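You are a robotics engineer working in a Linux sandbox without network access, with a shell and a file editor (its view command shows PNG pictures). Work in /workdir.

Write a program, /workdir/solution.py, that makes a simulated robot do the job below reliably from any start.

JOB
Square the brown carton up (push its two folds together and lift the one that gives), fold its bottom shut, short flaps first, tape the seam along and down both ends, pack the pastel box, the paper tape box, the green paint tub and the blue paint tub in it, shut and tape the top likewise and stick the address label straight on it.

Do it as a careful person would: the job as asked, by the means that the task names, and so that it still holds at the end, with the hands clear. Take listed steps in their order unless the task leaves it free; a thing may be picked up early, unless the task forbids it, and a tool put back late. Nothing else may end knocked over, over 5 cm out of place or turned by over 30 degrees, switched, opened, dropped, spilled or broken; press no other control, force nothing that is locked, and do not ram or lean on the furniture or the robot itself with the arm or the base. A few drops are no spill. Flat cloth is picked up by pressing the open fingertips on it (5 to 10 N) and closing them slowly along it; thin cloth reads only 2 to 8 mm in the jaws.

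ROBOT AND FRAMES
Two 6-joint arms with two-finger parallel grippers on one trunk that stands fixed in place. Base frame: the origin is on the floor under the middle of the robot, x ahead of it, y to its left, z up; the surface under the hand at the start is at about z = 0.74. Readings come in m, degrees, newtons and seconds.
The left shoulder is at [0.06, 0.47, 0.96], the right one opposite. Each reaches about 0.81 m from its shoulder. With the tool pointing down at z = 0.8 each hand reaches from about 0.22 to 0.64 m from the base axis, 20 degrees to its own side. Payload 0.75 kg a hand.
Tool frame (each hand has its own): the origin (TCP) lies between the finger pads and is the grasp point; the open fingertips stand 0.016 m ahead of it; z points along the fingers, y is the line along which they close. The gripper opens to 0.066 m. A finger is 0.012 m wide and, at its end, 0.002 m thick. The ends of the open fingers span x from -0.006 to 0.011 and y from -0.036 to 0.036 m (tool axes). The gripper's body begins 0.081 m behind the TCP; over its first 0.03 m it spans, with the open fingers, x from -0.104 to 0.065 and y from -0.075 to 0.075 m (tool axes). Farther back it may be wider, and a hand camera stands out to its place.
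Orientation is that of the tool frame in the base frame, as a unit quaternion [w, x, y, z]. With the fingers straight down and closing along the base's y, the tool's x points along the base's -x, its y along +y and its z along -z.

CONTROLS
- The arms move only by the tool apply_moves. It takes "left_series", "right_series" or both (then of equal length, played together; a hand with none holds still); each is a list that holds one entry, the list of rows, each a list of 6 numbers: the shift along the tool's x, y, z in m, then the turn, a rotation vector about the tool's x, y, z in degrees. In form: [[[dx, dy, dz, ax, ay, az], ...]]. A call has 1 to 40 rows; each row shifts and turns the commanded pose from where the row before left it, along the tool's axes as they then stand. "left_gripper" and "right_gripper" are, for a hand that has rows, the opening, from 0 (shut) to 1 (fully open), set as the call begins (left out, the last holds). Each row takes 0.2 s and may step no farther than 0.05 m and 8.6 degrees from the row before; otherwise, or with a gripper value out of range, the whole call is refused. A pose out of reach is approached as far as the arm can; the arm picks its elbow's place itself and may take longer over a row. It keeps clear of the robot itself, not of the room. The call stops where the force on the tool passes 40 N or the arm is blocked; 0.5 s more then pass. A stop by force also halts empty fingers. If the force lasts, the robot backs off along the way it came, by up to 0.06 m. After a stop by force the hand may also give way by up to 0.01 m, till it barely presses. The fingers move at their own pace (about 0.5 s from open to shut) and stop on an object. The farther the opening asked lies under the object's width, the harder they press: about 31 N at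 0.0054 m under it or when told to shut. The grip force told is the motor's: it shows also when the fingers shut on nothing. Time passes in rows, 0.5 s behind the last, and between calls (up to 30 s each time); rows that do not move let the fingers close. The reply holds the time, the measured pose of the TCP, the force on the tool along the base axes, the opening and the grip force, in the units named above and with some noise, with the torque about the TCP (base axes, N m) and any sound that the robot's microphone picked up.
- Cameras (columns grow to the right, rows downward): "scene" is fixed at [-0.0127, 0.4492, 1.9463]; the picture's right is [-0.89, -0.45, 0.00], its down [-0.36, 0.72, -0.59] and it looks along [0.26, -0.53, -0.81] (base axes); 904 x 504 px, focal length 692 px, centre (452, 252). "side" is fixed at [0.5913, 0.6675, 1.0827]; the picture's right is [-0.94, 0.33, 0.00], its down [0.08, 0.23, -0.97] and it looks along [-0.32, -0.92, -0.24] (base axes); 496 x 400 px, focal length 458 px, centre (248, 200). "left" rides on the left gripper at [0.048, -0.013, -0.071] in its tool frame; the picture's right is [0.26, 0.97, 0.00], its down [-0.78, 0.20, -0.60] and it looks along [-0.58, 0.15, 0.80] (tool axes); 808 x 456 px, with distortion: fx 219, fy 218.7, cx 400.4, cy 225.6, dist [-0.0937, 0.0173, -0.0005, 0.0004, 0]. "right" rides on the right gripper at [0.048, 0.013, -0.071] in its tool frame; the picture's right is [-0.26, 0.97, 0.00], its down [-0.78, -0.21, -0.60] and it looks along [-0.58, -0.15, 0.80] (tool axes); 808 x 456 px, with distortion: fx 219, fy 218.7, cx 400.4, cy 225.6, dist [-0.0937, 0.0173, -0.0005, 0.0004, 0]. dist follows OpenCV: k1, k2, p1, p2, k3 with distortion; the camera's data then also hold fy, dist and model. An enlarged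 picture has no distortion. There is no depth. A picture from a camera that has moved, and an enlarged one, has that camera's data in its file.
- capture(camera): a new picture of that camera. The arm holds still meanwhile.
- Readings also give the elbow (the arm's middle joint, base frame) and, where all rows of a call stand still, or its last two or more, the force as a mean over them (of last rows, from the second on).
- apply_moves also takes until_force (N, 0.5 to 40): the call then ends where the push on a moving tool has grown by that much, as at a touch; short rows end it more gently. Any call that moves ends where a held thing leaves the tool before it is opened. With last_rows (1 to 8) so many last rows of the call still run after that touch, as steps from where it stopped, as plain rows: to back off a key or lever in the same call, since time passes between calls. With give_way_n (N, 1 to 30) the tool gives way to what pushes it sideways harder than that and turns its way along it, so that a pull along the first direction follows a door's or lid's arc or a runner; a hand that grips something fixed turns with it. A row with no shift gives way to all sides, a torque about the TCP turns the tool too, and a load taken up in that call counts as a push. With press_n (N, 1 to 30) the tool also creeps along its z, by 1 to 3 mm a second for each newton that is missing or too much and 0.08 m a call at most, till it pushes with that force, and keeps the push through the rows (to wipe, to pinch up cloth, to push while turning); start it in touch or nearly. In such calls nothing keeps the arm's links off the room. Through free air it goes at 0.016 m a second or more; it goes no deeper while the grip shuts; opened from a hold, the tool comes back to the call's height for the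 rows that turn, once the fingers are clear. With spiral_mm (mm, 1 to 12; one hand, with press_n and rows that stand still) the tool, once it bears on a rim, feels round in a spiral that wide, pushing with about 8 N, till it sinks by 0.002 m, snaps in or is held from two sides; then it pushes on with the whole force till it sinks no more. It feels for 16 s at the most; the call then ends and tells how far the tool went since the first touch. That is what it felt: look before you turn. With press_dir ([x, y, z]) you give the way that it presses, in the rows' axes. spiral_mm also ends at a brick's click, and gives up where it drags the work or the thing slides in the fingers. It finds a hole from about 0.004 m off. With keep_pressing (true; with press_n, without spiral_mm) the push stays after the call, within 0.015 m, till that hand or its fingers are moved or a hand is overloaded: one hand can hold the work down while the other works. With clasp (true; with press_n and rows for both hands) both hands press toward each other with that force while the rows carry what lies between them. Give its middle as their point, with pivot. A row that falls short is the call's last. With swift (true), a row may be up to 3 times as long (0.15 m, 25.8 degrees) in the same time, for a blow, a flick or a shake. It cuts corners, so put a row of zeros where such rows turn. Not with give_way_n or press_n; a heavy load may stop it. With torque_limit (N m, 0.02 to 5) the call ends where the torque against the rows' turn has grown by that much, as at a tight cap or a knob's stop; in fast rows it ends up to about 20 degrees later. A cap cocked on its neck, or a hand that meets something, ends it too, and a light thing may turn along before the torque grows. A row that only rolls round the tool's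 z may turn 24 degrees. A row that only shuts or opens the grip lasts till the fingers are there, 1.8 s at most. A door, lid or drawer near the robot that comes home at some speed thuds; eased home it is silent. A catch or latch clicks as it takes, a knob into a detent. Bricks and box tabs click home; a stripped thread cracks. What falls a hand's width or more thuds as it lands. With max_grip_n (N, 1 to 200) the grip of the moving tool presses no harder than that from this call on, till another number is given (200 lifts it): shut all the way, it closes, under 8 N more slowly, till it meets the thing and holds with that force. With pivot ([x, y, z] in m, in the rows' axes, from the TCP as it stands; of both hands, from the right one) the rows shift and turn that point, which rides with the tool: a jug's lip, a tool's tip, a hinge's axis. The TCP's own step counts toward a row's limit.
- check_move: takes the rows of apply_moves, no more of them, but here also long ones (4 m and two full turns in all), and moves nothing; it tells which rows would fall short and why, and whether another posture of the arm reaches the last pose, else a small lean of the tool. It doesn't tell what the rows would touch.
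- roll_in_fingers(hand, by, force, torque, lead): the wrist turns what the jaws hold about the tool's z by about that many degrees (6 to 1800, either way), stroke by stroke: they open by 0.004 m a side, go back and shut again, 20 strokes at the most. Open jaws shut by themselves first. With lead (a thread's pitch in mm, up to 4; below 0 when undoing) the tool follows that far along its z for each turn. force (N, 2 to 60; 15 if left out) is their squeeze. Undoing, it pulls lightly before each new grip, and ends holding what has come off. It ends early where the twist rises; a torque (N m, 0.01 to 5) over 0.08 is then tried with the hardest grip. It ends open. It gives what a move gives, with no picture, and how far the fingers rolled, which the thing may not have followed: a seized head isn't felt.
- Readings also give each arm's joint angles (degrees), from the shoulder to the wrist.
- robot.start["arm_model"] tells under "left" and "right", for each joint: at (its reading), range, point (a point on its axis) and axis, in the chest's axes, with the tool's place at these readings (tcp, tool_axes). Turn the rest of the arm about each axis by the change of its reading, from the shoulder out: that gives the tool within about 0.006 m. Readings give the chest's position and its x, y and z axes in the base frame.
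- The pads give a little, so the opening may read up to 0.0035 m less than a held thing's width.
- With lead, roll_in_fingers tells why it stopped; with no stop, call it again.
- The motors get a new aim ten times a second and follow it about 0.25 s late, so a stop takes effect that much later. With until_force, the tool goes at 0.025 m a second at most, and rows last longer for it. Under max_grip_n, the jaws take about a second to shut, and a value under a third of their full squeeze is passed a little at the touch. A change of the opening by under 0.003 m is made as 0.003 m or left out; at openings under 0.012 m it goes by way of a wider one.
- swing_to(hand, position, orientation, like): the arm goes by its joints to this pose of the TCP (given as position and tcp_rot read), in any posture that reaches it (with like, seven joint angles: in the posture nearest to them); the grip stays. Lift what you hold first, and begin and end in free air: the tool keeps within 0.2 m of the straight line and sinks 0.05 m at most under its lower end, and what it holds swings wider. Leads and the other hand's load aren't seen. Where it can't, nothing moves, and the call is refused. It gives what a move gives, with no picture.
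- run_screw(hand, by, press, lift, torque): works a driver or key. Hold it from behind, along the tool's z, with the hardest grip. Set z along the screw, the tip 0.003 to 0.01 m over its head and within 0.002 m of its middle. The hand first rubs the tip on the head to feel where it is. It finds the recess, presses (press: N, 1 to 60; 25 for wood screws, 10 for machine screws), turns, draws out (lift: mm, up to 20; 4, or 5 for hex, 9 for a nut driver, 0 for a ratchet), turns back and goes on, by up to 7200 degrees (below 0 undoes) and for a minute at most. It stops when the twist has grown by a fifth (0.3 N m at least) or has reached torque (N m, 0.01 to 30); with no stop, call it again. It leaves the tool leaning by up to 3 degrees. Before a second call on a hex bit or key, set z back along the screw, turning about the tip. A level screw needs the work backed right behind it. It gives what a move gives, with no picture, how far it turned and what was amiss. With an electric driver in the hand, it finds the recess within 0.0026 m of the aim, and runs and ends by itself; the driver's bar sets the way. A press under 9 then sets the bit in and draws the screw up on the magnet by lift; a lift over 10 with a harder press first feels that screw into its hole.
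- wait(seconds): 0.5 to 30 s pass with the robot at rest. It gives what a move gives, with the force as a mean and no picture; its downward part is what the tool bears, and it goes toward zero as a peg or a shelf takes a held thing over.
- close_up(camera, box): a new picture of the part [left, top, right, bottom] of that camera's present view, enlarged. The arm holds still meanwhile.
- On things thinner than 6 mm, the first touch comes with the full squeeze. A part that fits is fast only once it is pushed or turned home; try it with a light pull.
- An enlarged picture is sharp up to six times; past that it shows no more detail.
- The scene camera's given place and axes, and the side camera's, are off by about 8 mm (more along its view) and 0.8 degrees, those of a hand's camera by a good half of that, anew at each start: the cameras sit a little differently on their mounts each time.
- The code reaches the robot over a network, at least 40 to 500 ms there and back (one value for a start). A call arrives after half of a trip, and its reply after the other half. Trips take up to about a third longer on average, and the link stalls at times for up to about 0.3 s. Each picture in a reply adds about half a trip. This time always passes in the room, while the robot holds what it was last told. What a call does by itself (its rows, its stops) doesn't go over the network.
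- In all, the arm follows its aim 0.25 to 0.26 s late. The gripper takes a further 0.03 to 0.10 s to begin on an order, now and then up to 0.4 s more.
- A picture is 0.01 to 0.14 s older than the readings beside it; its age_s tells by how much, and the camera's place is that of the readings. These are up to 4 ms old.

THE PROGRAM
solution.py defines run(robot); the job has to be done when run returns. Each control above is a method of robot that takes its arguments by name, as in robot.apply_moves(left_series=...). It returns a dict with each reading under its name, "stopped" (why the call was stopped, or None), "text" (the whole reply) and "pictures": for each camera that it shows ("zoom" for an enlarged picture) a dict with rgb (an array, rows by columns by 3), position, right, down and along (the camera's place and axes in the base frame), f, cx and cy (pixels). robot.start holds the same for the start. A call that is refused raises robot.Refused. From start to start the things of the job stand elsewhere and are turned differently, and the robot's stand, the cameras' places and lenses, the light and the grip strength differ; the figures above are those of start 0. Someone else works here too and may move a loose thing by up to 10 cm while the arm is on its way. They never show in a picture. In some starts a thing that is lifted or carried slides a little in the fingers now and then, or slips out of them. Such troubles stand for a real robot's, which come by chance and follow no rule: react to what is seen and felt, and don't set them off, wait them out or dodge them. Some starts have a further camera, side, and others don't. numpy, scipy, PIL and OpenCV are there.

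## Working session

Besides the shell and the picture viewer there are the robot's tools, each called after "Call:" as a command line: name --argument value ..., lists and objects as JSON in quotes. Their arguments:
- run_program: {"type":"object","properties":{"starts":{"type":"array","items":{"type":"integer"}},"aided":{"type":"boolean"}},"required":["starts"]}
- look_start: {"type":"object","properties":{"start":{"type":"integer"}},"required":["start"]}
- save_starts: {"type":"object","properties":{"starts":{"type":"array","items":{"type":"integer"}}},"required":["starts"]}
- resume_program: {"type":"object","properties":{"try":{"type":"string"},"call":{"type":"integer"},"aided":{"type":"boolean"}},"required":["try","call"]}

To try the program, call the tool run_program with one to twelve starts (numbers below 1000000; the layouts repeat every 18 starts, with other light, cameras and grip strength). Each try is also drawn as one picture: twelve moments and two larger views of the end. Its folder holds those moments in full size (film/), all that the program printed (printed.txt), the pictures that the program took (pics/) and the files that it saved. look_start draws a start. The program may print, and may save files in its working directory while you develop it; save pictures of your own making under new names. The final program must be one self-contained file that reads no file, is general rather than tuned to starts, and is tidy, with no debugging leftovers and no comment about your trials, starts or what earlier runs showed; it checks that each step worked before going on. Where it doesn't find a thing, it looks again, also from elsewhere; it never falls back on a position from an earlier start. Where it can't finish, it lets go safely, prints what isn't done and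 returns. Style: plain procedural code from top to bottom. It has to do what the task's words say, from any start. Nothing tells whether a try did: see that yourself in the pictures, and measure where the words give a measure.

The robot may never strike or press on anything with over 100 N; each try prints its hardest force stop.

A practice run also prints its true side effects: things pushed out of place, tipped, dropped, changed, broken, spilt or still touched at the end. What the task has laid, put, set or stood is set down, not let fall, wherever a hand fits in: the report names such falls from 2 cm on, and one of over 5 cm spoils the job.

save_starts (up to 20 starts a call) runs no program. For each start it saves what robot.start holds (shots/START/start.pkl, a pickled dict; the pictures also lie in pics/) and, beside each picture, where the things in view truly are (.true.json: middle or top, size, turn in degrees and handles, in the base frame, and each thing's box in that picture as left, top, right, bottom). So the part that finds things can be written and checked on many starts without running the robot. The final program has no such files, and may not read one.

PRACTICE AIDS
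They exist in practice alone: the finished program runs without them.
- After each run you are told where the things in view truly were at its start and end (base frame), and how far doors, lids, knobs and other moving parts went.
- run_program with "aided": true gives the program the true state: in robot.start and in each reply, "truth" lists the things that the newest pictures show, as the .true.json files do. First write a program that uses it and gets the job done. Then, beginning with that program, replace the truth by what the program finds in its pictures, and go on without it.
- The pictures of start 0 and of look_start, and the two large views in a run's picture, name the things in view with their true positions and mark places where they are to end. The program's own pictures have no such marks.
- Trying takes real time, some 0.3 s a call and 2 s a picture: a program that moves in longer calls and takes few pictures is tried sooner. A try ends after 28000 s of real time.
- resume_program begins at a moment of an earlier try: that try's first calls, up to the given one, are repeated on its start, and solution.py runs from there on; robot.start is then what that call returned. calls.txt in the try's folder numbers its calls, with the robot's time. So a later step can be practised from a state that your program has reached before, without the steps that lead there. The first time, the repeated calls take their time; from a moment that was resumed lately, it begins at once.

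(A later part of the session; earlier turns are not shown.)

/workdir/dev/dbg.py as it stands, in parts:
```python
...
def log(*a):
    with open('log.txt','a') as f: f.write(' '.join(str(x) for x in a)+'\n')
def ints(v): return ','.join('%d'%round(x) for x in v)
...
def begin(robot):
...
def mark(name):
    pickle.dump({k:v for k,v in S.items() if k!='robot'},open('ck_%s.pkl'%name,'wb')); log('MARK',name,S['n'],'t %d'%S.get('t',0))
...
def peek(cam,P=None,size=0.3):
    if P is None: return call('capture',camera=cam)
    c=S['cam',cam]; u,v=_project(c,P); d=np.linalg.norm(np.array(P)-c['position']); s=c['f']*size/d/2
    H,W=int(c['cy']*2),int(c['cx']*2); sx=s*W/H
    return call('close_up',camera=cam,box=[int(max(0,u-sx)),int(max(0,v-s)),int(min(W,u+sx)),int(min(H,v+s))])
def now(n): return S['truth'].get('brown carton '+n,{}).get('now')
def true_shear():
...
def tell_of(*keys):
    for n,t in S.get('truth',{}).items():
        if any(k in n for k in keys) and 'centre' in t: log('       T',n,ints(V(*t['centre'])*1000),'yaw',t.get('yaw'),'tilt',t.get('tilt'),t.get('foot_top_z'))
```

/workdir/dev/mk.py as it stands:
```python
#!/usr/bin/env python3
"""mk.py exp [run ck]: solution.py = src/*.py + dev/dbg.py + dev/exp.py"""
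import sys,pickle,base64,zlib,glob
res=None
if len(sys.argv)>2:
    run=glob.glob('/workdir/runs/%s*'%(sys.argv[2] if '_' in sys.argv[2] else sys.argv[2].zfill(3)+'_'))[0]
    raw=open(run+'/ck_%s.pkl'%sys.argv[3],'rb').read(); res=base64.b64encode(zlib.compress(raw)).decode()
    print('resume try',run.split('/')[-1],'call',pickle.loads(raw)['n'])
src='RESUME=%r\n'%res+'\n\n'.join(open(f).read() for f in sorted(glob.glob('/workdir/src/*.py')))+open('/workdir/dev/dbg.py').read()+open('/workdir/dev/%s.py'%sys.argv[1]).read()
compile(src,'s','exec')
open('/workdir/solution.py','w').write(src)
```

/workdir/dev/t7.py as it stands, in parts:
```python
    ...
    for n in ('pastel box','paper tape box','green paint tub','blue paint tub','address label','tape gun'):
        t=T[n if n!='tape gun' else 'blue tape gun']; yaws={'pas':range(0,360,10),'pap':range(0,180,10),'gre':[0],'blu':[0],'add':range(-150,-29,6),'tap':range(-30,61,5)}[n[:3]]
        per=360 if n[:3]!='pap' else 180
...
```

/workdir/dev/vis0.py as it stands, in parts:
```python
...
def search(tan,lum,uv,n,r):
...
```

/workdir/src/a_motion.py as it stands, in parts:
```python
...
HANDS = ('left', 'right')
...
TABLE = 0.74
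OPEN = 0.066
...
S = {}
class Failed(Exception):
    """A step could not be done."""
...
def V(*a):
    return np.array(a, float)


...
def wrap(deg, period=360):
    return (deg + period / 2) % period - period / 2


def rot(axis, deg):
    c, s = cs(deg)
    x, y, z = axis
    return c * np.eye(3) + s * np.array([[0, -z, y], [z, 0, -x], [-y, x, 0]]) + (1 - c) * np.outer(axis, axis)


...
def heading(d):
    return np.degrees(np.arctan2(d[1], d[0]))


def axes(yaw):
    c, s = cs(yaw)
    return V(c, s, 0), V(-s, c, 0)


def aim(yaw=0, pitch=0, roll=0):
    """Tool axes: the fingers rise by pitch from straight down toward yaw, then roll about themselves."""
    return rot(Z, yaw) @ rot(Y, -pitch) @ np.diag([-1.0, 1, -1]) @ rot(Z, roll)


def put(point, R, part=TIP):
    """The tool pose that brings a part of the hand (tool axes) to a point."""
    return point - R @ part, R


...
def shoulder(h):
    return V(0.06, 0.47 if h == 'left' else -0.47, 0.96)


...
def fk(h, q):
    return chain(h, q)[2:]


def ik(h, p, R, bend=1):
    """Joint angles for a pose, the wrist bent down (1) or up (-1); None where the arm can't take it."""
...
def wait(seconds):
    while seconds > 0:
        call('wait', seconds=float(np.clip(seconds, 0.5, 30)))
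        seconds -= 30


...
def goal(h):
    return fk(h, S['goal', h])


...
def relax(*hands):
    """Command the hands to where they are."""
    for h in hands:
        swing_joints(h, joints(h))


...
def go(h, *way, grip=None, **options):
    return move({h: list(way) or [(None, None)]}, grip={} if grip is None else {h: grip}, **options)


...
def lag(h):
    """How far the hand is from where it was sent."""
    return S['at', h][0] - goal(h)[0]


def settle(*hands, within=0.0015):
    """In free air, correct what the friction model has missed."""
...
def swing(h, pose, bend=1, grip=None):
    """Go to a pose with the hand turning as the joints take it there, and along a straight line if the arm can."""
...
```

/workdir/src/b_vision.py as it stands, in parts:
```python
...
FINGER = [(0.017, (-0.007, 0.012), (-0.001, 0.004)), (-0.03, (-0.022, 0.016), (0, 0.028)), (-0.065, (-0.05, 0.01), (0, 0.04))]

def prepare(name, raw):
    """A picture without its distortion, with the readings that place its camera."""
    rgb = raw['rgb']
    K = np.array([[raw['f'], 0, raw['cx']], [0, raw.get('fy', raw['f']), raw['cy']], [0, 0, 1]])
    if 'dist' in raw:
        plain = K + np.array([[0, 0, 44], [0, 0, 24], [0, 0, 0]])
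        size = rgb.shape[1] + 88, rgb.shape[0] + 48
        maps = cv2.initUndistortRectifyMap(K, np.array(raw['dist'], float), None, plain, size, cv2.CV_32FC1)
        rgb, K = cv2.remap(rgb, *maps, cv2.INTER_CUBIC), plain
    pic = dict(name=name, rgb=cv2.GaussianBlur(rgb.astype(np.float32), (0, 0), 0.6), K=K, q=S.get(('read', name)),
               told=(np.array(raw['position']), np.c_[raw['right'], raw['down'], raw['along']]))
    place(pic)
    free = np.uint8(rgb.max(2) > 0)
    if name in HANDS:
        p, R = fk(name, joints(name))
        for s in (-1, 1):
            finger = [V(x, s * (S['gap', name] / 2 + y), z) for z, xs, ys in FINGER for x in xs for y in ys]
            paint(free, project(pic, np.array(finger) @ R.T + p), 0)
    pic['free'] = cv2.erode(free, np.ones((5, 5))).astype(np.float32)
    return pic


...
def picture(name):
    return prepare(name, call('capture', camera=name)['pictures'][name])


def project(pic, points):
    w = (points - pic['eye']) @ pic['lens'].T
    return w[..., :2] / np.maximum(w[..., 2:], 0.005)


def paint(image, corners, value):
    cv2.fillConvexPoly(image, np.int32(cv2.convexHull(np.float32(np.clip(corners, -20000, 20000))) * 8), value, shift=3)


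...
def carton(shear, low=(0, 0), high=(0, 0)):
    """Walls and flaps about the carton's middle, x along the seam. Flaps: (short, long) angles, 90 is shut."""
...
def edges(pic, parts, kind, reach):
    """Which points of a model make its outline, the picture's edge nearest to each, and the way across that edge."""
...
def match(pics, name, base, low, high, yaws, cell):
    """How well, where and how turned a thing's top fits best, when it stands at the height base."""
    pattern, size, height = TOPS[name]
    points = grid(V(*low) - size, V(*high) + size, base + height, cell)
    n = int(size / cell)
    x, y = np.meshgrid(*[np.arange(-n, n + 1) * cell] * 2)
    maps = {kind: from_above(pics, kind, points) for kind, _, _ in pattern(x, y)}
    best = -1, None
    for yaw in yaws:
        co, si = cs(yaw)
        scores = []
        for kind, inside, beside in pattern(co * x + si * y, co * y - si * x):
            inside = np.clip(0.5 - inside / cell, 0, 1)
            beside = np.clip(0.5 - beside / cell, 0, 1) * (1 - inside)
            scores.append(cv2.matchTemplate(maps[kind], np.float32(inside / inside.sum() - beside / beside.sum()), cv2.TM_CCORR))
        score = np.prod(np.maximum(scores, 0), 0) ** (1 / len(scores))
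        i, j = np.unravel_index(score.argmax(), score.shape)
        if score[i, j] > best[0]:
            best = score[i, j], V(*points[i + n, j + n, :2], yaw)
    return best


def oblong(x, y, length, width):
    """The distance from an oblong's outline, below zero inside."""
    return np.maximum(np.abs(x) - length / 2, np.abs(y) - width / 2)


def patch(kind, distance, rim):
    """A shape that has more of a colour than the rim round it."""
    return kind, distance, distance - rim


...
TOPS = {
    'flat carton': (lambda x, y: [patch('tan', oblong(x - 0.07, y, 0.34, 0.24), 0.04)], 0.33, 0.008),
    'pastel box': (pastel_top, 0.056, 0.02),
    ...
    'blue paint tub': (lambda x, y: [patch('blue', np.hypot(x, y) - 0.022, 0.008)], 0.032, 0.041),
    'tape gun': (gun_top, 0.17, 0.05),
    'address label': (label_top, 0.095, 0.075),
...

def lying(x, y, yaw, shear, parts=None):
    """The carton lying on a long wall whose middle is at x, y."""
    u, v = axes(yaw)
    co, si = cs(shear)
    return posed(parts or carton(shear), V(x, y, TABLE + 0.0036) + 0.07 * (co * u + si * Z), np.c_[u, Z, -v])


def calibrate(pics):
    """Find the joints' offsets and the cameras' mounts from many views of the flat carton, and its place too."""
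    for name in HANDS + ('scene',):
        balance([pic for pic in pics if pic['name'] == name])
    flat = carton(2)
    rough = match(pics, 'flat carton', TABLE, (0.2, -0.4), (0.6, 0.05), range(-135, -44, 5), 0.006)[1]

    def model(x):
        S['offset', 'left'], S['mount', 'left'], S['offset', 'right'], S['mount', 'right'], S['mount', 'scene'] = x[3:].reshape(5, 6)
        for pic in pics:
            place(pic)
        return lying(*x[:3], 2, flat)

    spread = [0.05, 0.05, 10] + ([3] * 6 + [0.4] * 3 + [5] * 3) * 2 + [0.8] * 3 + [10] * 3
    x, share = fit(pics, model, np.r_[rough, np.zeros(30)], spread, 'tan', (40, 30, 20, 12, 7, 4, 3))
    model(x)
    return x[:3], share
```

View /workdir/pics/a.png

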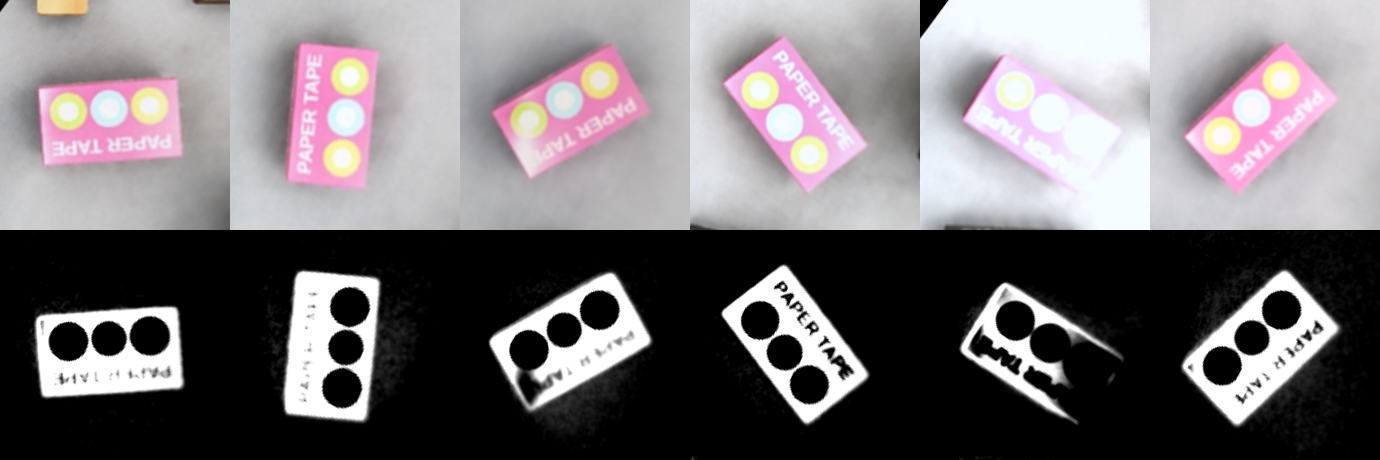

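```bash
cd /workdir; python3 - <<'E'
s=open('src/b_vision.py').read()
a=s.index('TOPS = '); b=s.index('def lying(')
s=s[:a]+'''def tape_box_top(x, y):
    d = oblong(x, y, 0.085, 0.048)
    return [('pink', np.maximum(d, -d - 0.005), np.maximum(-d, d - 0.007))]


# For each thing: the pattern of its top, that pattern's radius and height, the yaws to try and the least good score.
TOPS = {
    'flat carton': (lambda x, y: [patch('tan', oblong(x - 0.07, y, 0.34, 0.24), 0.04)], 0.33, 0.008, range(-135, -44, 5), 0.4),
    'pastel box': (pastel_top, 0.056, 0.02, range(0, 360, 10), 0.16),
    'paper tape box': (tape_box_top, 0.06, 0.03, range(0, 180, 8), 0.25),
    'green paint tub': (lambda x, y: [patch('green', np.hypot(x, y) - 0.022, 0.008)], 0.032, 0.041, [0], 0.35),
    'blue paint tub': (lambda x, y: [patch('blue', np.hypot(x, y) - 0.022, 0.008)], 0.032, 0.041, [0], 0.35),
    'tape gun': (gun_top, 0.17, 0.05, range(-30, 61, 5), 0.3),
    'address label': (label_top, 0.095, 0.075, range(-150, -29, 6), 0.17),
}


def spot(pics, name, base=TABLE, span=0.12):
    """Look for a thing round its last known place; where it is seen, that place is brought up to date."""
    yaws, least = TOPS[name][3:]
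    near = S['seen', name][:2]
    at = match(pics, name, base, near - span, near + span, yaws, 0.003)[1]
    score, at = match(pics, name, base, at[:2] - 0.008, at[:2] + 0.008, at[2] + np.arange(-8, 9) if len(yaws) > 1 else yaws, 0.001)
    if score > least:
        S['seen', name] = at
    return score > least


'''+s[b:]
s=s.replace("pattern, size, height = TOPS[name]\n","pattern, size, height = TOPS[name][:3]\n")
s=s.replace("    rough = match(pics, 'flat carton', TABLE, (0.2, -0.4), (0.6, 0.05), range(-135, -44, 5), 0.006)[1]\n","")
s=s.replace("np.r_[rough, np.zeros(30)]","np.r_[spot_flat(pics), np.zeros(30)]")
s=s.replace("def calibrate(pics):","""def spot_flat(pics):
    return match(pics, 'flat carton', TABLE, (0.2, -0.4), (0.6, 0.05), TOPS['flat carton'][3], 0.006)[1]


def calibrate(pics):""")
s=s.replace("""            finger = [V(x, s * (S['gap', name] / 2 + y), z) for z, xs, ys in FINGER for x in xs for y in ys]
            paint(free, project(pic, np.array(finger) @ R.T + p), 0)""","""            paint(free, project(pic, finger(s, S['gap', name]) @ R.T + p), 0)""")
s=s.replace("""def prepare(name, raw):""","""def finger(side, gap):
    \"\"\"Points along the edges of a finger, in tool axes.\"\"\"
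    rings = np.array([[V(x, side * (gap / 2 + y), z) for x in xs for y in ys] for z, xs, ys in FINGER])
    return np.linspace(rings[:-1], rings[1:], 6).reshape(-1, 3)


def prepare(name, raw):""")
open('src/b_vision.py','w').write(s)
E
cat > src/c_goods.py <<'E'
# ----------------------------------------------------------- getting ready

SIDE = {'left': 1, 'right': -1}
STAND = 0.833
CARRY = 0.935
BITE = 0.013
# Length, width and height of the goods, and where they wait on the robot's stand.
GOODS = {
    'pastel box': (0.09, 0.052, 0.02, (0.02, 0.04)),
    'paper tape box': (0.085, 0.048, 0.03, (0.1, 0.04)),
    'green paint tub': (0.044, 0.044, 0.041, (0.02, -0.07)),
    'blue paint tub': (0.044, 0.044, 0.041, (0.1, -0.07)),
}
# Poses (x, y, z, yaw, pitch, roll) that see the flat carton from all round, with every joint moving.
VIEWS = {
    'right': [(0.42, -0.25, 0.95, 140, 20, -30), (0.26, -0.46, 0.96, 60, 45, 15), (0.27, -0.47, 0.98, 55, 45, 165),
              (0.2, -0.24, 0.96, 10, 45, 45), (0.26, -0.03, 0.95, -40, 45, -30), (0.21, -0.07, 0.96, -40, 45, 150)],
    'left': [(0.45, 0.12, 0.96, -105, 55, 0), (0.23, 0.18, 1.02, -75, 60, -30), (0.24, -0.03, 0.95, -50, 45, 135),
             (0.21, -0.1, 0.95, -25, 50, 0), (0.29, 0.1, 0.97, -75, 60, -135), (0.43, 0.17, 0.97, -100, 65, 180)],
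}


def stretch(h, p, R):
    return np.linalg.norm(p - 0.2 * R[:, 2] - shoulder(h))


def drawn_in(h, p, R):
    """The pose, moved level toward the shoulder as far as the arm needs."""
    inward = -axes(heading(p - 0.2 * R[:, 2] - shoulder(h)))[0]
    while stretch(h, p, R) > 0.59:
        p = p + 0.005 * inward
    return p, R


def rise(h, z, **options):
    p, R = goal(h)
    if p[2] < z - 0.005:
        go(h, drawn_in(h, V(*p[:2], z), R), **options)


def rest(*hands):
    for h in hands:
        home = V(0.3, 0.36 * SIDE[h], 1.05)
        if np.linalg.norm(goal(h)[0] - home) > 0.005:
            rise(h, 1.0)
            swing(h, (home, aim(-20 * SIDE[h])), grip=OPEN)


def look_at(h, point, distance, yaw, pitch, roll=0):
    R = aim(yaw, pitch, roll)
    swing(h, drawn_in(h, point - distance * R[:, 2], R))
    return picture(h)


def get_ready():
    """Calibrate arms and cameras on the flat carton."""
    for attempt in range(3):
        rest(*HANDS)
        pics = [picture('scene')]
        for h, views in VIEWS.items():
            for view in views:
                swing(h, (V(*view[:3]), aim(*view[3:])))
                pics.append(picture(h))
            rest(h)
        S['seen', 'flat carton'], share = calibrate(pics)
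        wait(0.5)
        relax(*HANDS)
        if share > 0.6:
            return
    raise Failed('the flat carton was not made out')


def survey(names, attempt=0):
    """Find the rough places of things on the left half of the table."""
    rest('right')
    rise('left', 1.0)
    pics = [picture('scene')]
    for x, y in ((0.44, 0.1), (0.28, 0.0)):
        pics.append(look_at('left', V(x, y, TABLE), 0.28, -20 - 25 * (attempt % 3), 15 * (x > 0.4) + 10 * (attempt % 2)))
    for name in names:
        S['seen', name] = match(pics, name, TABLE, (0.17, -0.35), (0.68, 0.3), TOPS[name][3], 0.003)[1]


# --------------------------------------------------------------- the goods

def clearance(p, R, name):
    """How near the open hand would come to the label, its feeder and the other goods on the table."""
    body = [V(x, y, z) for x, z in ((0.045, -0.055), (0.065, -0.06), (-0.104, -0.095)) for y in (-0.03, 0, 0.03)]
    points = np.vstack([finger(-1, OPEN), finger(1, OPEN), body]) @ R.T + p
    label = S['seen', 'address label']
    blocks = [(label, 0.06, 0.09, 0.08), (label + 0.038 * axes(label[2])[1], 0.12, 0.118, 0.08)]
    blocks += [(S['seen', other], *GOODS[other][:3]) for other in GOODS if other != name]
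    gaps = []
    for at, length, width, height in blocks:
        x, y, z = ((points - V(*at[:2], TABLE)) @ rot(Z, at[2])).T
        gaps.append(np.maximum(np.hypot(x, y) - width / 2 if length == width else oblong(x, y, length, width), z - height).min())
    return min(gaps)


def plan_grip(name):
    """The hand, yaw and pitch with which a thing on the table is best taken."""
    x, y, yaw = S['seen', name]
    tip = V(x, y, TABLE + GOODS[name][2] - BITE)
    plans = []
    for h in HANDS:
        out = heading(tip - shoulder(h))
        for turn in wrap(V(yaw, yaw + 180) - out) if 'box' in name else range(-90, 91, 15):
            for pitch in range(0, 36, 5):
                p, R = put(tip, aim(out + turn, pitch))
                if stretch(h, p + 0.05 * Z, R) < 0.594 and ik(h, p, R) is not None:
                    plans.append((pitch + 0.1 * abs(turn) + 4000 * max(0.008 - clearance(p, R, name), 0), h, out + turn, pitch))
    if not plans:
        raise Failed('the %s is out of reach' % name)
    return min(plans)[1:]


def find(h, name, base, attempt):
    """Look at a thing from close by, following it till it lies before the fingers."""
    for _ in range(3):
        top = V(*S['seen', name][:2], base + TOPS[name][2])
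        far = np.linalg.norm((top - shoulder(h))[:2])
        pitch = np.clip(250 * (far - 0.52), 0, 40) + 15 * (attempt % 2)
        if not spot([look_at(h, top, 0.15, heading(top - shoulder(h)) + 30 * (attempt % 3) * SIDE[h], pitch)], name, base):
            return False
        if np.linalg.norm(S['seen', name][:2] - top[:2]) < 0.06:
            return True
    return False


def holds(h, width):
    return abs(S['gap', h] - width + 0.001) < 0.004


def grasp(h, name, base, yaw, pitch):
    """Check a thing's place from just above it, take it and lift it. False if it has moved or did not come along."""
    _, width, height, _ = GOODS[name]
    before = S['seen', name]
    above = put(V(*before[:2], base + height + 0.03), aim(yaw, pitch))
    swing(h, drawn_in(h, V(*above[0][:2], CARRY), above[1]), grip=OPEN)
    go(h, above)
    if spot([picture(h)], name, base, 0.03) and np.linalg.norm(S['seen', name][:2] - before[:2]) < 0.015:
        x, y, turn = S['seen', name]
        p, R = put(V(x, y, base + height - BITE), aim(yaw + wrap(turn - yaw, 180) * ('box' in name), pitch))
        go(h, (p + 0.025 * Z, R))
        settle(h)
        go(h, (p, R), step=0.01)
        if lag(h)[2] < 0.007:
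            go(h, grip=0, hold=4, max_grip_n=12)
            if holds(h, width):
                go(h, (p + 0.05 * Z, R), step=0.01)
                rise(h, CARRY)
                if holds(h, width):
                    return True
        go(h, grip=OPEN, hold=1)
    rise(h, CARRY)
    return False


def park(name):
    """Set one of the goods on the stand, out of the carton's way."""
    _, width, height, slot = GOODS[name]
    for attempt in range(6):
        h = min(HANDS, key=lambda h: np.linalg.norm(S['seen', name][:2] - shoulder(h)[:2]))
        rest(*set(HANDS) - {h})
        if not find(h, name, TABLE, attempt):
            survey([name], attempt + 1)
            continue
        h, yaw, pitch = plan_grip(name)
        rest(*set(HANDS) - {h})
        if not grasp(h, name, TABLE, yaw, pitch):
            continue
        p, R = put(V(*slot, STAND + height - BITE), aim(-90 * SIDE[h], pitch))
        swing(h, (V(*p[:2], CARRY), R))
        if not holds(h, width):
            survey([name], attempt)
            continue
        go(h, (p + 0.015 * Z, R))
        settle(h)
        go(h, (p - 0.001 * Z, R), step=0.005)
        go(h, grip=OPEN, hold=2)
        rise(h, CARRY)
        S['seen', name] = V(*slot, 90)
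        return
    raise Failed('the %s could not be taken' % name)


def clear_table():
    survey(list(GOODS) + ['address label'])
    for name in sorted(GOODS, key=lambda name: -GOODS[name][2]):
        park(name)
    rest(*HANDS)
E
cat >> dev/dbg.py <<'E'
TRUE={'tape gun':'blue tape gun','flat carton':'brown carton'}
_match=match
def match(pics,name,base,low,high,yaws,cell):
    r=_match(pics,name,base,low,high,yaws,cell); t=S.get('truth',{}).get(TRUE.get(name,name))
    if cell<0.002 or high[0]-low[0]>0.3:
        log('%4d   match'%S['n'],name,'%.2f'%r[0],ints(r[1]*V(1000,1000,1)),'' if not t else 'err '+ints(np.r_[1000*(r[1][:2]-t['centre'][:2]),wrap(r[1][2]-t['yaw'],180)*(len(yaws)>1)]))
    return r
_fit=fit
def fit(pics,model,x,spread,kind,reaches):
    r=_fit(pics,model,x,spread,kind,reaches); S['fit']=r
    if len(x)<20 and not S.get('quiet'): log('%4d   fit'%S['n'],'%.2f'%r[1],ints(r[0][:2]*1000),' '.join('%.1f'%a for a in r[0][2:]))
    S['lastfit']=None; LAST[:]=[pics,model(r[0]),kind]
    return r
LAST=[]
def overlay(tag):
    pics,parts,kind=LAST; ims=[]
    for p in pics[:4]:
        im=np.clip(p['rgb'],0,255).astype(np.uint8).copy(); im[p['free']==0]//=2
        pts=project(p,np.vstack([k[0] for k in parts])); w,at,out,n=edges(p,parts,kind,3)
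        lo,hi=np.clip(pts.min(0)-20,0,im.shape[1::-1]).astype(int),np.clip(pts.max(0)+20,0,im.shape[1::-1]).astype(int)
        if (hi-lo).min()<10: continue
        k=min(400/(hi-lo)[0],290/(hi-lo)[1]); im=cv2.resize(im[lo[1]:hi[1],lo[0]:hi[0]],None,fx=k,fy=k)
        for a in (pts-lo+0.5)*k: cv2.circle(im,(int(a[0]),int(a[1])),0,(0,0,255),-1)
        for a in (at-lo+0.5)*k: cv2.circle(im,(int(a[0]),int(a[1])),1,(255,0,0),-1)
        ims.append(np.pad(im[:290,:400],((0,290-min(290,im.shape[0])),(0,400-min(400,im.shape[1])),(0,0))))
    if ims: cv2.imwrite('fit_%04d_%s.png'%(S['n'],tag),np.hstack(ims)[...,::-1])
def traced(*names):
    for n in names:
        def make(n,f):
            def g(*a,**k):
                r=f(*a,**k); log('%4d'%S['n'],n,*[x if isinstance(x,str) else np.round(x,3).tolist() for x in a if not isinstance(x,(dict,list))],'->',r if not isinstance(r,(tuple,np.ndarray)) else [x if isinstance(x,str) else np.round(x,3).tolist() for x in r]); return r
            return g
        globals()[n]=make(n,globals()[n])
def guarded(f):
    def run(robot):
        import traceback
        try: f(robot)
        except Exception: log(traceback.format_exc()[-600:])
        log('END call',S.get('n'),'t %d'%S.get('t',0))
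    return run
E
cat > dev/p1.py <<'E'
traced('plan_grip','grasp')
@guarded
def run(robot):
    begin(robot); get_ready(); t=S['truth']['brown carton']; log('cal %.2f'%S['fit'][1],ints(1000*(S['seen','flat carton'][:2]-t['centre'][:2]))); mark('a')
    clear_table(); peek('scene'); tell_of('box','tub'); mark('b')
E
python3 dev/mk.py p1
```

```text
(no output)
```

Call:
run_program --starts '[9,11,16]' --aided true

```text
start 9: the program ran to its end; ended at 253 s after 122 calls; force stops 0; side effects: kit paint green is still touched; kit paint blue is still touched; kit pastels is still touched; kit tapes is still touched; picture: runs/072_start9/film.png
truly, at the start (base frame, m): brown carton middle [0.429, -0.145, 0.742], turned -95.0 degrees; pastel box middle [0.439, 0.044, 0.75], turned 179.0 degrees; brown carton inside top [0.384, -0.141, 0.813], turned -95.0 degrees; paper tape box middle [0.482, 0.16, 0.755], turned 15.0 degrees; green paint tub middle [0.605, -0.06, 0.76], turned -156.0 degrees; blue paint tub middle [0.359, 0.128, 0.76], turned -107.0 degrees; address label middle [0.592, 0.11, 0.815], turned -91.0 degrees; brown carton back bottom flap middle [0.33, -0.276, 0.751], turned to 0.0 degrees (shut 90.0, open 0.0); brown carton back wall middle [0.416, -0.284, 0.751], turned to 178.0 degrees (shut 90.0, open 0.0); brown carton front bottom flap middle [0.343, -0.137, 0.742], turned to 0.0 degrees (shut 90.0, open 0.0); brown carton left bottom flap middle [0.35, -0.107, 0.748], turned to 0.0 degrees (shut 90.0, open 0.0); brown carton left wall middle [0.432, -0.115, 0.748], turned to 2.0 degrees (shut 90.0, open 0.0); brown carton back top flap middle [0.502, -0.292, 0.751], turned to 0.0 degrees (shut 90.0, open 0.0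); green brush pen cap middle [0.317, 0.34, 0.768], turned -90.0 degrees; brown carton front top flap middle [0.515, -0.153, 0.742], turned to 0.0 degrees (shut 90.0, open 0.0); brown carton left top flap middle [0.514, -0.122, 0.748], turned to 0.0 degrees (shut 90.0, open 0.0)
truly, at the end (base frame, m): brown carton middle [0.429, -0.145, 0.742], turned -95.0 degrees; pastel box middle [0.021, 0.042, 0.843], turned 90.0 degrees; brown carton inside top [0.384, -0.141, 0.813], turned -95.0 degrees; paper tape box middle [0.101, 0.041, 0.848], turned -90.0 degrees; green paint tub middle [0.02, -0.064, 0.853], turned -100.0 degrees; blue paint tub middle [0.1, -0.072, 0.853], turned -148.0 degrees; address label middle [0.592, 0.11, 0.815], turned -91.0 degrees; green brush pen cap middle [0.317, 0.34, 0.768], turned -90.0 degrees; orange brush pen cap middle [0.317, 0.38, 0.768], turned -90.0 degrees; pink brush pen cap middle [0.317, 0.42, 0.768], turned -90.0 degrees; brown carton back bottom flap middle [0.33, -0.276, 0.751], turned to 0.0 degrees (shut 90.0, open 0.0); cap board middle [0.317, 0.46, 0.751], turned -90.0 degrees; pen deck middle [0.407, 0.46, 0.756], turned -90.0 degrees; brown carton back wall middle [0.416, -0.284, 0.751], turned to 178.0 degrees (shut 90.0, open 0.0); deck rest middle [0.407, 0.46, 0.746], turned -90.0 degrees; pillar knob middle [0.522, 0.35, 0.765], turned -90.0 degrees
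truly, parts that move: brown carton back bottom flap turns from 90 (shut) to 0 (open) degrees: 0 at the start, 0 to 0 on the way, 0 at the end; brown carton back wall turns from 90 (shut) to 0 (open) degrees: 178 at the start, 178 to 178 on the way, 178 at the end; brown carton front bottom flap turns from 90 (shut) to 0 (open) degrees: 0 at the start, 0 to 0 on the way, 0 at the end; brown carton left bottom flap turns from 90 (shut) to 0 (open) degrees: 0 at the start, 0 to 0 on the way, 0 at the end; brown carton left wall turns from 90 (shut) to 0 (open) degrees: 2 at the start, 2 to 2 on the way, 2 at the end; brown carton back top flap turns from 90 (shut) to 0 (open) degrees: 0 at the start, 0 to 0 on the way, 0 at the end; brown carton front top flap turns from 90 (shut) to 0 (open) degrees: 0 at the start, 0 to 0 on the way, 0 at the end; brown carton left top flap turns from 90 (shut) to 0 (open) degrees: 0 at the start, 0 to 0 on the way, 0 at the end

start 11: the program ran to its end; ended at 245 s after 129 calls; force stops 0; side effects: none; picture: runs/072_start11/film.png
truly, at the start (base frame, m): brown carton middle [0.453, -0.225, 0.742], turned -94.0 degrees; pastel box middle [0.289, -0.065, 0.75], turned 9.0 degrees; brown carton inside top [0.409, -0.222, 0.813], turned -94.0 degrees; paper tape box middle [0.395, 0.02, 0.755], turned 105.0 degrees; green paint tub middle [0.228, -0.177, 0.76], turned 74.0 degrees; blue paint tub middle [0.276, 0.027, 0.76], turned -175.0 degrees; address label middle [0.473, 0.043, 0.815], turned -87.0 degrees; brown carton back wall middle [0.443, -0.365, 0.751], turned to 178.0 degrees (shut 90.0, open 0.0); brown carton back bottom flap middle [0.357, -0.359, 0.751], turned to 0.0 degrees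 (shut 90.0, open 0.0); brown carton back top flap middle [0.529, -0.371, 0.751], turned to 0.0 degrees (shut 90.0, open 0.0); brown carton left wall middle [0.455, -0.195, 0.748], turned to 2.0 degrees (shut 90.0, open 0.0); brown carton front bottom flap middle [0.367, -0.219, 0.742], turned to 0.0 degrees (shut 90.0, open 0.0); brown carton left bottom flap middle [0.373, -0.189, 0.748], turned to 0.0 degrees (shut 90.0, open 0.0); brown carton front top flap middle [0.539, -0.231, 0.742], turned to 0.0 degrees (shut 90.0, open 0.0); brown carton left top flap middle [0.537, -0.201, 0.748], turned to 0.0 degrees (shut 90.0, open 0.0); green brush pen cap middle [0.217, 0.19, 0.768], turned -90.0 degrees
truly, at the end (base frame, m): brown carton middle [0.453, -0.225, 0.742], turned -94.0 degrees; pastel box middle [0.289, -0.065, 0.75], turned 9.0 degrees; brown carton inside top [0.409, -0.222, 0.813], turned -94.0 degrees; paper tape box middle [0.395, 0.02, 0.755], turned 105.0 degrees; green paint tub middle [0.228, -0.177, 0.76], turned 74.0 degrees; blue paint tub middle [0.276, 0.027, 0.76], turned -175.0 degrees; address label middle [0.473, 0.043, 0.815], turned -87.0 degrees; brown carton left bottom flap middle [0.373, -0.189, 0.748], turned to 0.0 degrees (shut 90.0, open 0.0); brown carton front bottom flap middle [0.367, -0.219, 0.742], turned to 0.0 degrees (shut 90.0, open 0.0); brown carton back bottom flap middle [0.357, -0.359, 0.751], turned to 0.0 degrees (shut 90.0, open 0.0); red brush pen cap middle [0.217, 0.35, 0.768], turned -90.0 degrees; brown carton left wall middle [0.455, -0.195, 0.748], turned to 2.0 degrees (shut 90.0, open 0.0); purple brush pen cap middle [0.217, 0.39, 0.768], turned -90.0 degrees; blue brush pen cap middle [0.217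, 0.31, 0.768], turned -90.0 degrees; pen deck middle [0.307, 0.31, 0.756], turned -90.0 degrees; pink brush pen cap middle [0.217, 0.27, 0.768], turned -90.0 degrees
truly, parts that move: brown carton back wall turns from 90 (shut) to 0 (open) degrees: 178 at the start, 178 to 178 on the way, 178 at the end; brown carton back bottom flap turns from 90 (shut) to 0 (open) degrees: 0 at the start, 0 to 0 on the way, 0 at the end; brown carton back top flap turns from 90 (shut) to 0 (open) degrees: 0 at the start, 0 to 0 on the way, 0 at the end; brown carton left wall turns from 90 (shut) to 0 (open) degrees: 2 at the start, 2 to 2 on the way, 2 at the end; brown carton front bottom flap turns from 90 (shut) to 0 (open) degrees: 0 at the start, 0 to 0 on the way, 0 at the end; brown carton left bottom flap turns from 90 (shut) to 0 (open) degrees: 0 at the start, 0 to 0 on the way, 0 at the end; brown carton front top flap turns from 90 (shut) to 0 (open) degrees: 0 at the start, 0 to 0 on the way, 0 at the end; brown carton left top flap turns from 90 (shut) to 0 (open) degrees: 0 at the start, 0 to 0 on the way, 0 at the end

start 16: the program ran to its end; ended at 326 s after 164 calls; force stops 0; side effects: none; picture: runs/072_start16/film.png
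truly, at the start (base frame, m): brown carton middle [0.381, -0.217, 0.742], turned -75.0 degrees; pastel box middle [0.415, 0.026, 0.75], turned 39.0 degrees; brown carton inside top [0.338, -0.229, 0.813], turned -75.0 degrees; paper tape box middle [0.288, 0.038, 0.755], turned 42.0 degrees; green paint tub middle [0.214, -0.095, 0.76], turned 97.0 degrees; blue paint tub middle [0.41, 0.217, 0.76], turned 170.0 degrees; address label middle [0.515, 0.079, 0.815], turned -84.0 degrees; brown carton left wall middle [0.373, -0.188, 0.748], turned to 2.0 degrees (shut 90.0, open 0.0); brown carton left top flap middle [0.452, -0.167, 0.748], turned to 0.0 degrees (shut 90.0, open 0.0); brown carton back wall middle [0.418, -0.352, 0.751], turned to 178.0 degrees (shut 90.0, open 0.0); brown carton front top flap middle [0.464, -0.195, 0.742], turned to 0.0 degrees (shut 90.0, open 0.0); brown carton back top flap middle [0.501, -0.33, 0.751], turned to 0.0 degrees (shut 90.0, open 0.0); brown carton left bottom flap middle [0.293, -0.21, 0.748], turned to 0.0 degrees (shut 90.0, open 0.0); brown carton front bottom flap middle [0.298, -0.24, 0.742], turned to 0.0 degrees (shut 90.0, open 0.0); brown carton back bottom flap middle [0.334, -0.375, 0.751], turned to 0.0 degrees (shut 90.0, open 0.0); label feeder middle [0.553, 0.084, 0.777], turned -84.0 degrees
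truly, at the end (base frame, m): brown carton middle [0.381, -0.217, 0.742], turned -75.0 degrees; pastel box middle [0.415, 0.026, 0.75], turned 39.0 degrees; brown carton inside top [0.338, -0.229, 0.813], turned -75.0 degrees; paper tape box middle [0.288, 0.038, 0.755], turned 42.0 degrees; green paint tub middle [0.214, -0.095, 0.76], turned 97.0 degrees; blue paint tub middle [0.41, 0.217, 0.76], turned 170.0 degrees; address label middle [0.515, 0.079, 0.815], turned -84.0 degrees; brown carton left bottom flap middle [0.293, -0.21, 0.748], turned to 0.0 degrees (shut 90.0, open 0.0); brown carton front bottom flap middle [0.298, -0.24, 0.742], turned to 0.0 degrees (shut 90.0, open 0.0); brown carton left wall middle [0.373, -0.188, 0.748], turned to 2.0 degrees (shut 90.0, open 0.0); brown carton back bottom flap middle [0.334, -0.375, 0.751], turned to 0.0 degrees (shut 90.0, open 0.0); brown carton left top flap middle [0.452, -0.167, 0.748], turned to 0.0 degrees (shut 90.0, open 0.0); brown carton back wall middle [0.418, -0.352, 0.751], turned to 178.0 degrees (shut 90.0, open 0.0); brown carton front top flap middle [0.464, -0.195, 0.742], turned to 0.0 degrees (shut 90.0, open 0.0); blue tape gun middle [0.346, -0.544, 0.769], turned -2.0 degrees; brown carton back top flap middle [0.501, -0.33, 0.751], turned to 0.0 degrees (shut 90.0, open 0.0)
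truly, parts that move: brown carton left wall turns from 90 (shut) to 0 (open) degrees: 2 at the start, 2 to 2 on the way, 2 at the end; brown carton left top flap turns from 90 (shut) to 0 (open) degrees: 0 at the start, 0 to 0 on the way, 0 at the end; brown carton back wall turns from 90 (shut) to 0 (open) degrees: 178 at the start, 178 to 178 on the way, 178 at the end; brown carton front top flap turns from 90 (shut) to 0 (open) degrees: 0 at the start, 0 to 0 on the way, 0 at the end; brown carton back top flap turns from 90 (shut) to 0 (open) degrees: 0 at the start, 0 to 0 on the way, 0 at the end; brown carton left bottom flap turns from 90 (shut) to 0 (open) degrees: 0 at the start, 0 to 0 on the way, 0 at the end; brown carton front bottom flap turns from 90 (shut) to 0 (open) degrees: 0 at the start, 0 to 0 on the way, 0 at the end; brown carton back bottom flap turns from 90 (shut) to 0 (open) degrees: 0 at the start, 0 to 0 on the way, 0 at the end
```

```bash
cd /workdir; for r in runs/072*; do echo "== $r"; cat $r/log.txt; done
```

```text
== runs/072_start11
  33   match flat carton 0.45 458,-214,-95 err 5,11,-1
cal 0.98 -2,-8
MARK a 36 t 90
  42   match pastel box 0.41 291,-67,10 err 2,-2,1
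  42   match paper tape box 0.39 398,13,104 err 3,-7,-1
  42   match green paint tub 0.56 228,-178,0 err 0,-1,0
  42   match blue paint tub 0.54 279,23,0 err 3,-4,0
  42   match address label 0.27 474,35,-90 err 1,-8,-3
  45   match green paint tub 0.69 227,-182,0 err -1,-5,0
  45 plan_grip green paint tub -> ['right', 59.892, 0]
  48   match green paint tub 0.69 227,-182,0 err -1,-5,0
  49 >> apply_moves  right hand out of reach, approached as far as the arm can: row 1 (row 1: the arm would meet the robot's body; 
  52 >> apply_moves  right hand out of reach, approached as far as the arm can: row 1 (row 1: the arm would meet the robot's body; 
  57 grasp right green paint tub 0.74 59.892 0 -> False
  59   match green paint tub 0.39 223,-182,0 err -5,-5,0
  59 plan_grip green paint tub -> ['right', 60.491, 0]
  61 >> apply_moves  right hand out of reach, approached as far as the arm can: row 4 (row 4: the arm would meet the robot's body; 
  64   match green paint tub 0.69 227,-182,0 err -1,-5,0
  65 >> apply_moves  right hand out of reach, approached as far as the arm can: row 1 (row 1: the arm would meet the robot's body; 
  68 >> apply_moves  right hand out of reach, approached as far as the arm can: row 1 (row 1: the arm would meet the robot's body; 
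  73 grasp right green paint tub 0.74 60.491 0 -> False
  75   match green paint tub 0.69 226,-181,0 err -2,-4,0
  75 plan_grip green paint tub -> ['right', 60.127, 0]
  78   match green paint tub 0.70 227,-182,0 err -1,-5,0
  79 >> apply_moves  right hand out of reach, approached as far as the arm can: row 1 (row 1: the arm would meet the robot's body; 
  82 >> apply_moves  right hand out of reach, approached as far as the arm can: row 1 (row 1: the arm would meet the robot's body; 
  87 grasp right green paint tub 0.74 60.127 0 -> False
  89   match green paint tub 0.61 226,-183,0 err -2,-6,0
  89 plan_grip green paint tub -> ['right', 59.955, 0]
  92   match green paint tub 0.70 227,-182,0 err -1,-5,0
  93 >> apply_moves  right hand out of reach, approached as far as the arm can: row 1 (row 1: the arm would meet the robot's body; 
  96 >> apply_moves  right hand out of reach, approached as far as the arm can: row 1 (row 1: the arm would meet the robot's body; 
 101 grasp right green paint tub 0.74 59.955 0 -> False
 103   match green paint tub 0.65 226,-182,0 err -2,-5,0
 103 plan_grip green paint tub -> ['right', 60.041, 0]
 106   match green paint tub 0.70 227,-182,0 err -1,-5,0
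 107 >> apply_moves  right hand out of reach, approached as far as the arm can: row 1 (row 1: the arm would meet the robot's body; 
 110 >> apply_moves  right hand out of reach, approached as far as the arm can: row 1 (row 1: the arm would meet the robot's body; 
 115 grasp right green paint tub 0.74 60.041 0 -> False
 117   match green paint tub 0.52 224,-181,0 err -4,-4,0
 117 plan_grip green paint tub -> ['right', 60.426, 0]
 120   match green paint tub 0.69 227,-182,0 err -1,-5,0
 121 >> apply_moves  right hand out of reach, approached as far as the arm can: row 1 (row 1: the arm would meet the robot's body; 
 124 >> apply_moves  right hand out of reach, approached as far as the arm can: row 1 (row 1: the arm would meet the robot's body; 
 129 grasp right green paint tub 0.74 60.426 0 -> False
Traceback (most recent call last):
  File "solution.py", line 877, in run
    try: f(robot)
         ~^^^^^^^
  File "solution.py", line 885, in run
    clear_table(); peek('scene'); tell_of('box','tub'); mark('b')
    ~~~~~~~~~~~^^
  File "solution.py", line 780, in clear_table
    park(name)
    ~~~~^^^^^^
  File "solution.py", line 774, in park
    raise Failed('the %s could not be taken' % name)
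<run_path>.Failed: the green paint tub could not be taken

END call 129 t 245
== runs/072_start16
  33   match flat carton 0.61 386,-214,-75 err 5,3,0
cal 0.96 -7,-1
MARK a 36 t 93
  41   match pastel box 0.38 408,26,40 err -7,0,1
  41   match paper tape box 0.47 284,40,40 err -4,2,-2
  41   match green paint tub 0.36 210,-91,0 err -4,4,0
  41   match blue paint tub 0.53 405,218,0 err -5,1,0
  41   match address label 0.31 510,80,-84 err -5,1,0
  44   match green paint tub 0.70 208,-96,0 err -6,-1,0
  44 plan_grip green paint tub -> ['left', -75.346, 0]
  48 >> apply_moves  left hand out of reach, approached as far as the arm can: row 4 (row 4: the arm would meet the robot's body; s
  51   match green paint tub 0.71 208,-93,0 err -6,2,0
  52 >> apply_moves  left hand out of reach, approached as far as the arm can: row 1 (row 1: the arm would meet the robot's body; s
  58 >> apply_moves  left hand out of reach, approached as far as the arm can: row 1 (row 1: the arm would meet the robot's body; s
  63 grasp left green paint tub 0.74 -75.346 0 -> False
  67   match green paint tub 0.51 208,-97,0 err -6,-2,0
  67 plan_grip green paint tub -> ['left', -75.371, 0]
  71 >> apply_moves  left hand out of reach, approached as far as the arm can: row 4 (row 4: the arm would meet the robot's body; s
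  74   match green paint tub 0.71 208,-93,0 err -6,2,0
  75 >> apply_moves  left hand out of reach, approached as far as the arm can: row 1 (row 1: the arm would meet the robot's body; s
  78 >> apply_moves  left hand out of reach, approached as far as the arm can: row 1 (row 1: the arm would meet the robot's body; s
  83 grasp left green paint tub 0.74 -75.371 0 -> False
  87   match green paint tub 0.69 208,-95,0 err -6,0,0
  87 plan_grip green paint tub -> ['left', -75.321, 0]
  91 >> apply_moves  left hand out of reach, approached as far as the arm can: row 4 (row 4: the arm would meet the robot's body; s
  94   match green paint tub 0.71 208,-93,0 err -6,2,0
  95 >> apply_moves  left hand out of reach, approached as far as the arm can: row 1 (row 1: the arm would meet the robot's body; s
  98 >> apply_moves  left hand out of reach, approached as far as the arm can: row 1 (row 1: the arm would meet the robot's body; s
 103 grasp left green paint tub 0.74 -75.321 0 -> False
 107   match green paint tub 0.62 208,-97,0 err -6,-2,0
 107 plan_grip green paint tub -> ['left', -75.371, 0]
 111 >> apply_moves  left hand out of reach, approached as far as the arm can: row 4 (row 4: the arm would meet the robot's body; s
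 114   match green paint tub 0.71 208,-93,0 err -6,2,0
 115 >> apply_moves  left hand out of reach, approached as far as the arm can: row 1 (row 1: the arm would meet the robot's body; s
 119 >> apply_moves  left hand out of reach, approached as far as the arm can: row 1 (row 1: the arm would meet the robot's body; s
 124 grasp left green paint tub 0.74 -75.371 0 -> False
 128   match green paint tub 0.67 208,-96,0 err -6,-1,0
 128 plan_grip green paint tub -> ['left', -75.346, 0]
 132 >> apply_moves  left hand out of reach, approached as far as the arm can: row 4 (row 4: the arm would meet the robot's body; s
 135   match green paint tub 0.71 208,-93,0 err -6,2,0
 136 >> apply_moves  left hand out of reach, approached as far as the arm can: row 1 (row 1: the arm would meet the robot's body; s
 139 >> apply_moves  left hand out of reach, approached as far as the arm can: row 1 (row 1: the arm would meet the robot's body; s
 144 grasp left green paint tub 0.74 -75.346 0 -> False
 148   match green paint tub 0.41 210,-96,0 err -4,-1,0
 148 plan_grip green paint tub -> ['left', -75.157, 0]
 152 >> apply_moves  left hand out of reach, approached as far as the arm can: row 4 (row 4: the arm would meet the robot's body; s
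 155   match green paint tub 0.71 208,-93,0 err -6,2,0
 156 >> apply_moves  left hand out of reach, approached as far as the arm can: row 1 (row 1: the arm would meet the robot's body; s
 159 >> apply_moves  left hand out of reach, approached as far as the arm can: row 1 (row 1: the arm would meet the robot's body; s
 164 grasp left green paint tub 0.74 -75.157 0 -> False
Traceback (most recent call last):
  File "solution.py", line 877, in run
    try: f(robot)
         ~^^^^^^^
  File "solution.py", line 885, in run
    clear_table(); peek('scene'); tell_of('box','tub'); mark('b')
    ~~~~~~~~~~~^^
  File "solution.py", line 780, in clear_table
    park(name)
    ~~~~^^^^^^
  File "solution.py", line 774, in park
    raise Failed('the %s could not be taken' % name)
<run_path>.Failed: the green paint tub could not be taken

END call 164 t 326
== runs/072_start9
  33   match flat carton 0.52 422,-142,-90 err -7,3,5
cal 0.96 0,0
MARK a 36 t 88
  41   match pastel box 0.22 441,44,180 err 2,0,1
  41   match paper tape box 0.31 482,160,16 err 0,0,1
  41   match green paint tub 0.47 594,-55,0 err -11,5,0
  41   match blue paint tub 0.62 357,128,0 err -2,0,0
  41   match address label 0.29 591,110,-90 err -1,0,1
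  44   match green paint tub 0.43 604,-62,0 err -1,-2,0
  44 plan_grip green paint tub -> ['right', 36.87, 25]
  47   match green paint tub 0.50 602,-63,0 err -3,-3,0
  53 grasp right green paint tub 0.74 36.87 25 -> True
  63   match blue paint tub 0.63 359,129,0 err 0,1,0
  63 plan_grip blue paint tub -> ['left', -48.755, 0]
  66   match blue paint tub 0.68 358,129,0 err -1,1,0
  73 grasp left blue paint tub 0.74 -48.755 0 -> True
  84   match paper tape box 0.67 482,160,15 err 0,0,0
  84 plan_grip paper tape box -> ['left', 15.0, 0]
  87   match paper tape box 0.60 483,159,15 err 1,-1,0
  96 grasp left paper tape box 0.74 15.0 0 -> True
 104   match pastel box 0.29 439,45,178 err 0,1,-1
 104 plan_grip pastel box -> ['left', -2.0, 0]
 107   match pastel box 0.48 439,43,179 err 0,-1,0
 113 grasp left pastel box 0.74 -2.0 0 -> True
       T pastel box 21,42,843 yaw 90.0 tilt 0 [0.833, 0.853]
       T paper tape box 101,41,848 yaw -90.0 tilt 0 [0.833, 0.863]
       T green paint tub 20,-64,853 yaw -100.0 tilt 0 [0.833, 0.874]
       T blue paint tub 100,-72,853 yaw -148.0 tilt 0 [0.833, 0.874]
MARK b 122 t 252
END call 122 t 252
```

```bash
cd /workdir; cat > dev/p2.py <<'E'
import re
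@guarded
def run(robot):
    begin(robot); rest('left'); h='right'
    for yaw,pitch,roll in ((60,0,0),(0,0,0),(0,0,180),(0,-15,0),(0,-30,0),(0,-15,180),(30,0,0),(90,0,0),(150,15,0),(120,15,0)):
        R=aim(yaw,pitch,roll); swing(h,put(V(0.21,-0.1,0.95),R)); p,Q=fk(h,S['order',h]); o=[]
        for x in (0.19,0.21,0.23,0.25,0.27):
            rows=[np.r_[Q.T@V(x-0.21,0,-0.08),0,0,0].tolist()]+[np.r_[Q.T@V(0,0,-0.004),0,0,0].tolist()]*31
            r=robot.check_move(right_series=[rows]); m=re.search(r'row (\d+)',r['text'])
            o.append('-' if not m else '%d'%(870-4*(int(m.group(1))-2)))
        log(yaw,pitch,roll,o)
    log(r['text'][:600]); log(list(r))
E
python3 dev/mk.py p2; grep -n "^ *4[789]\b" -A1 runs/072_start16/calls.txt | cut -c1-400 | head
```

```text
47:47 115.4 s apply_moves
48:48 116.9 s apply_moves
49:49 118.0 s wait
50-50 118.9 s swing_to
```

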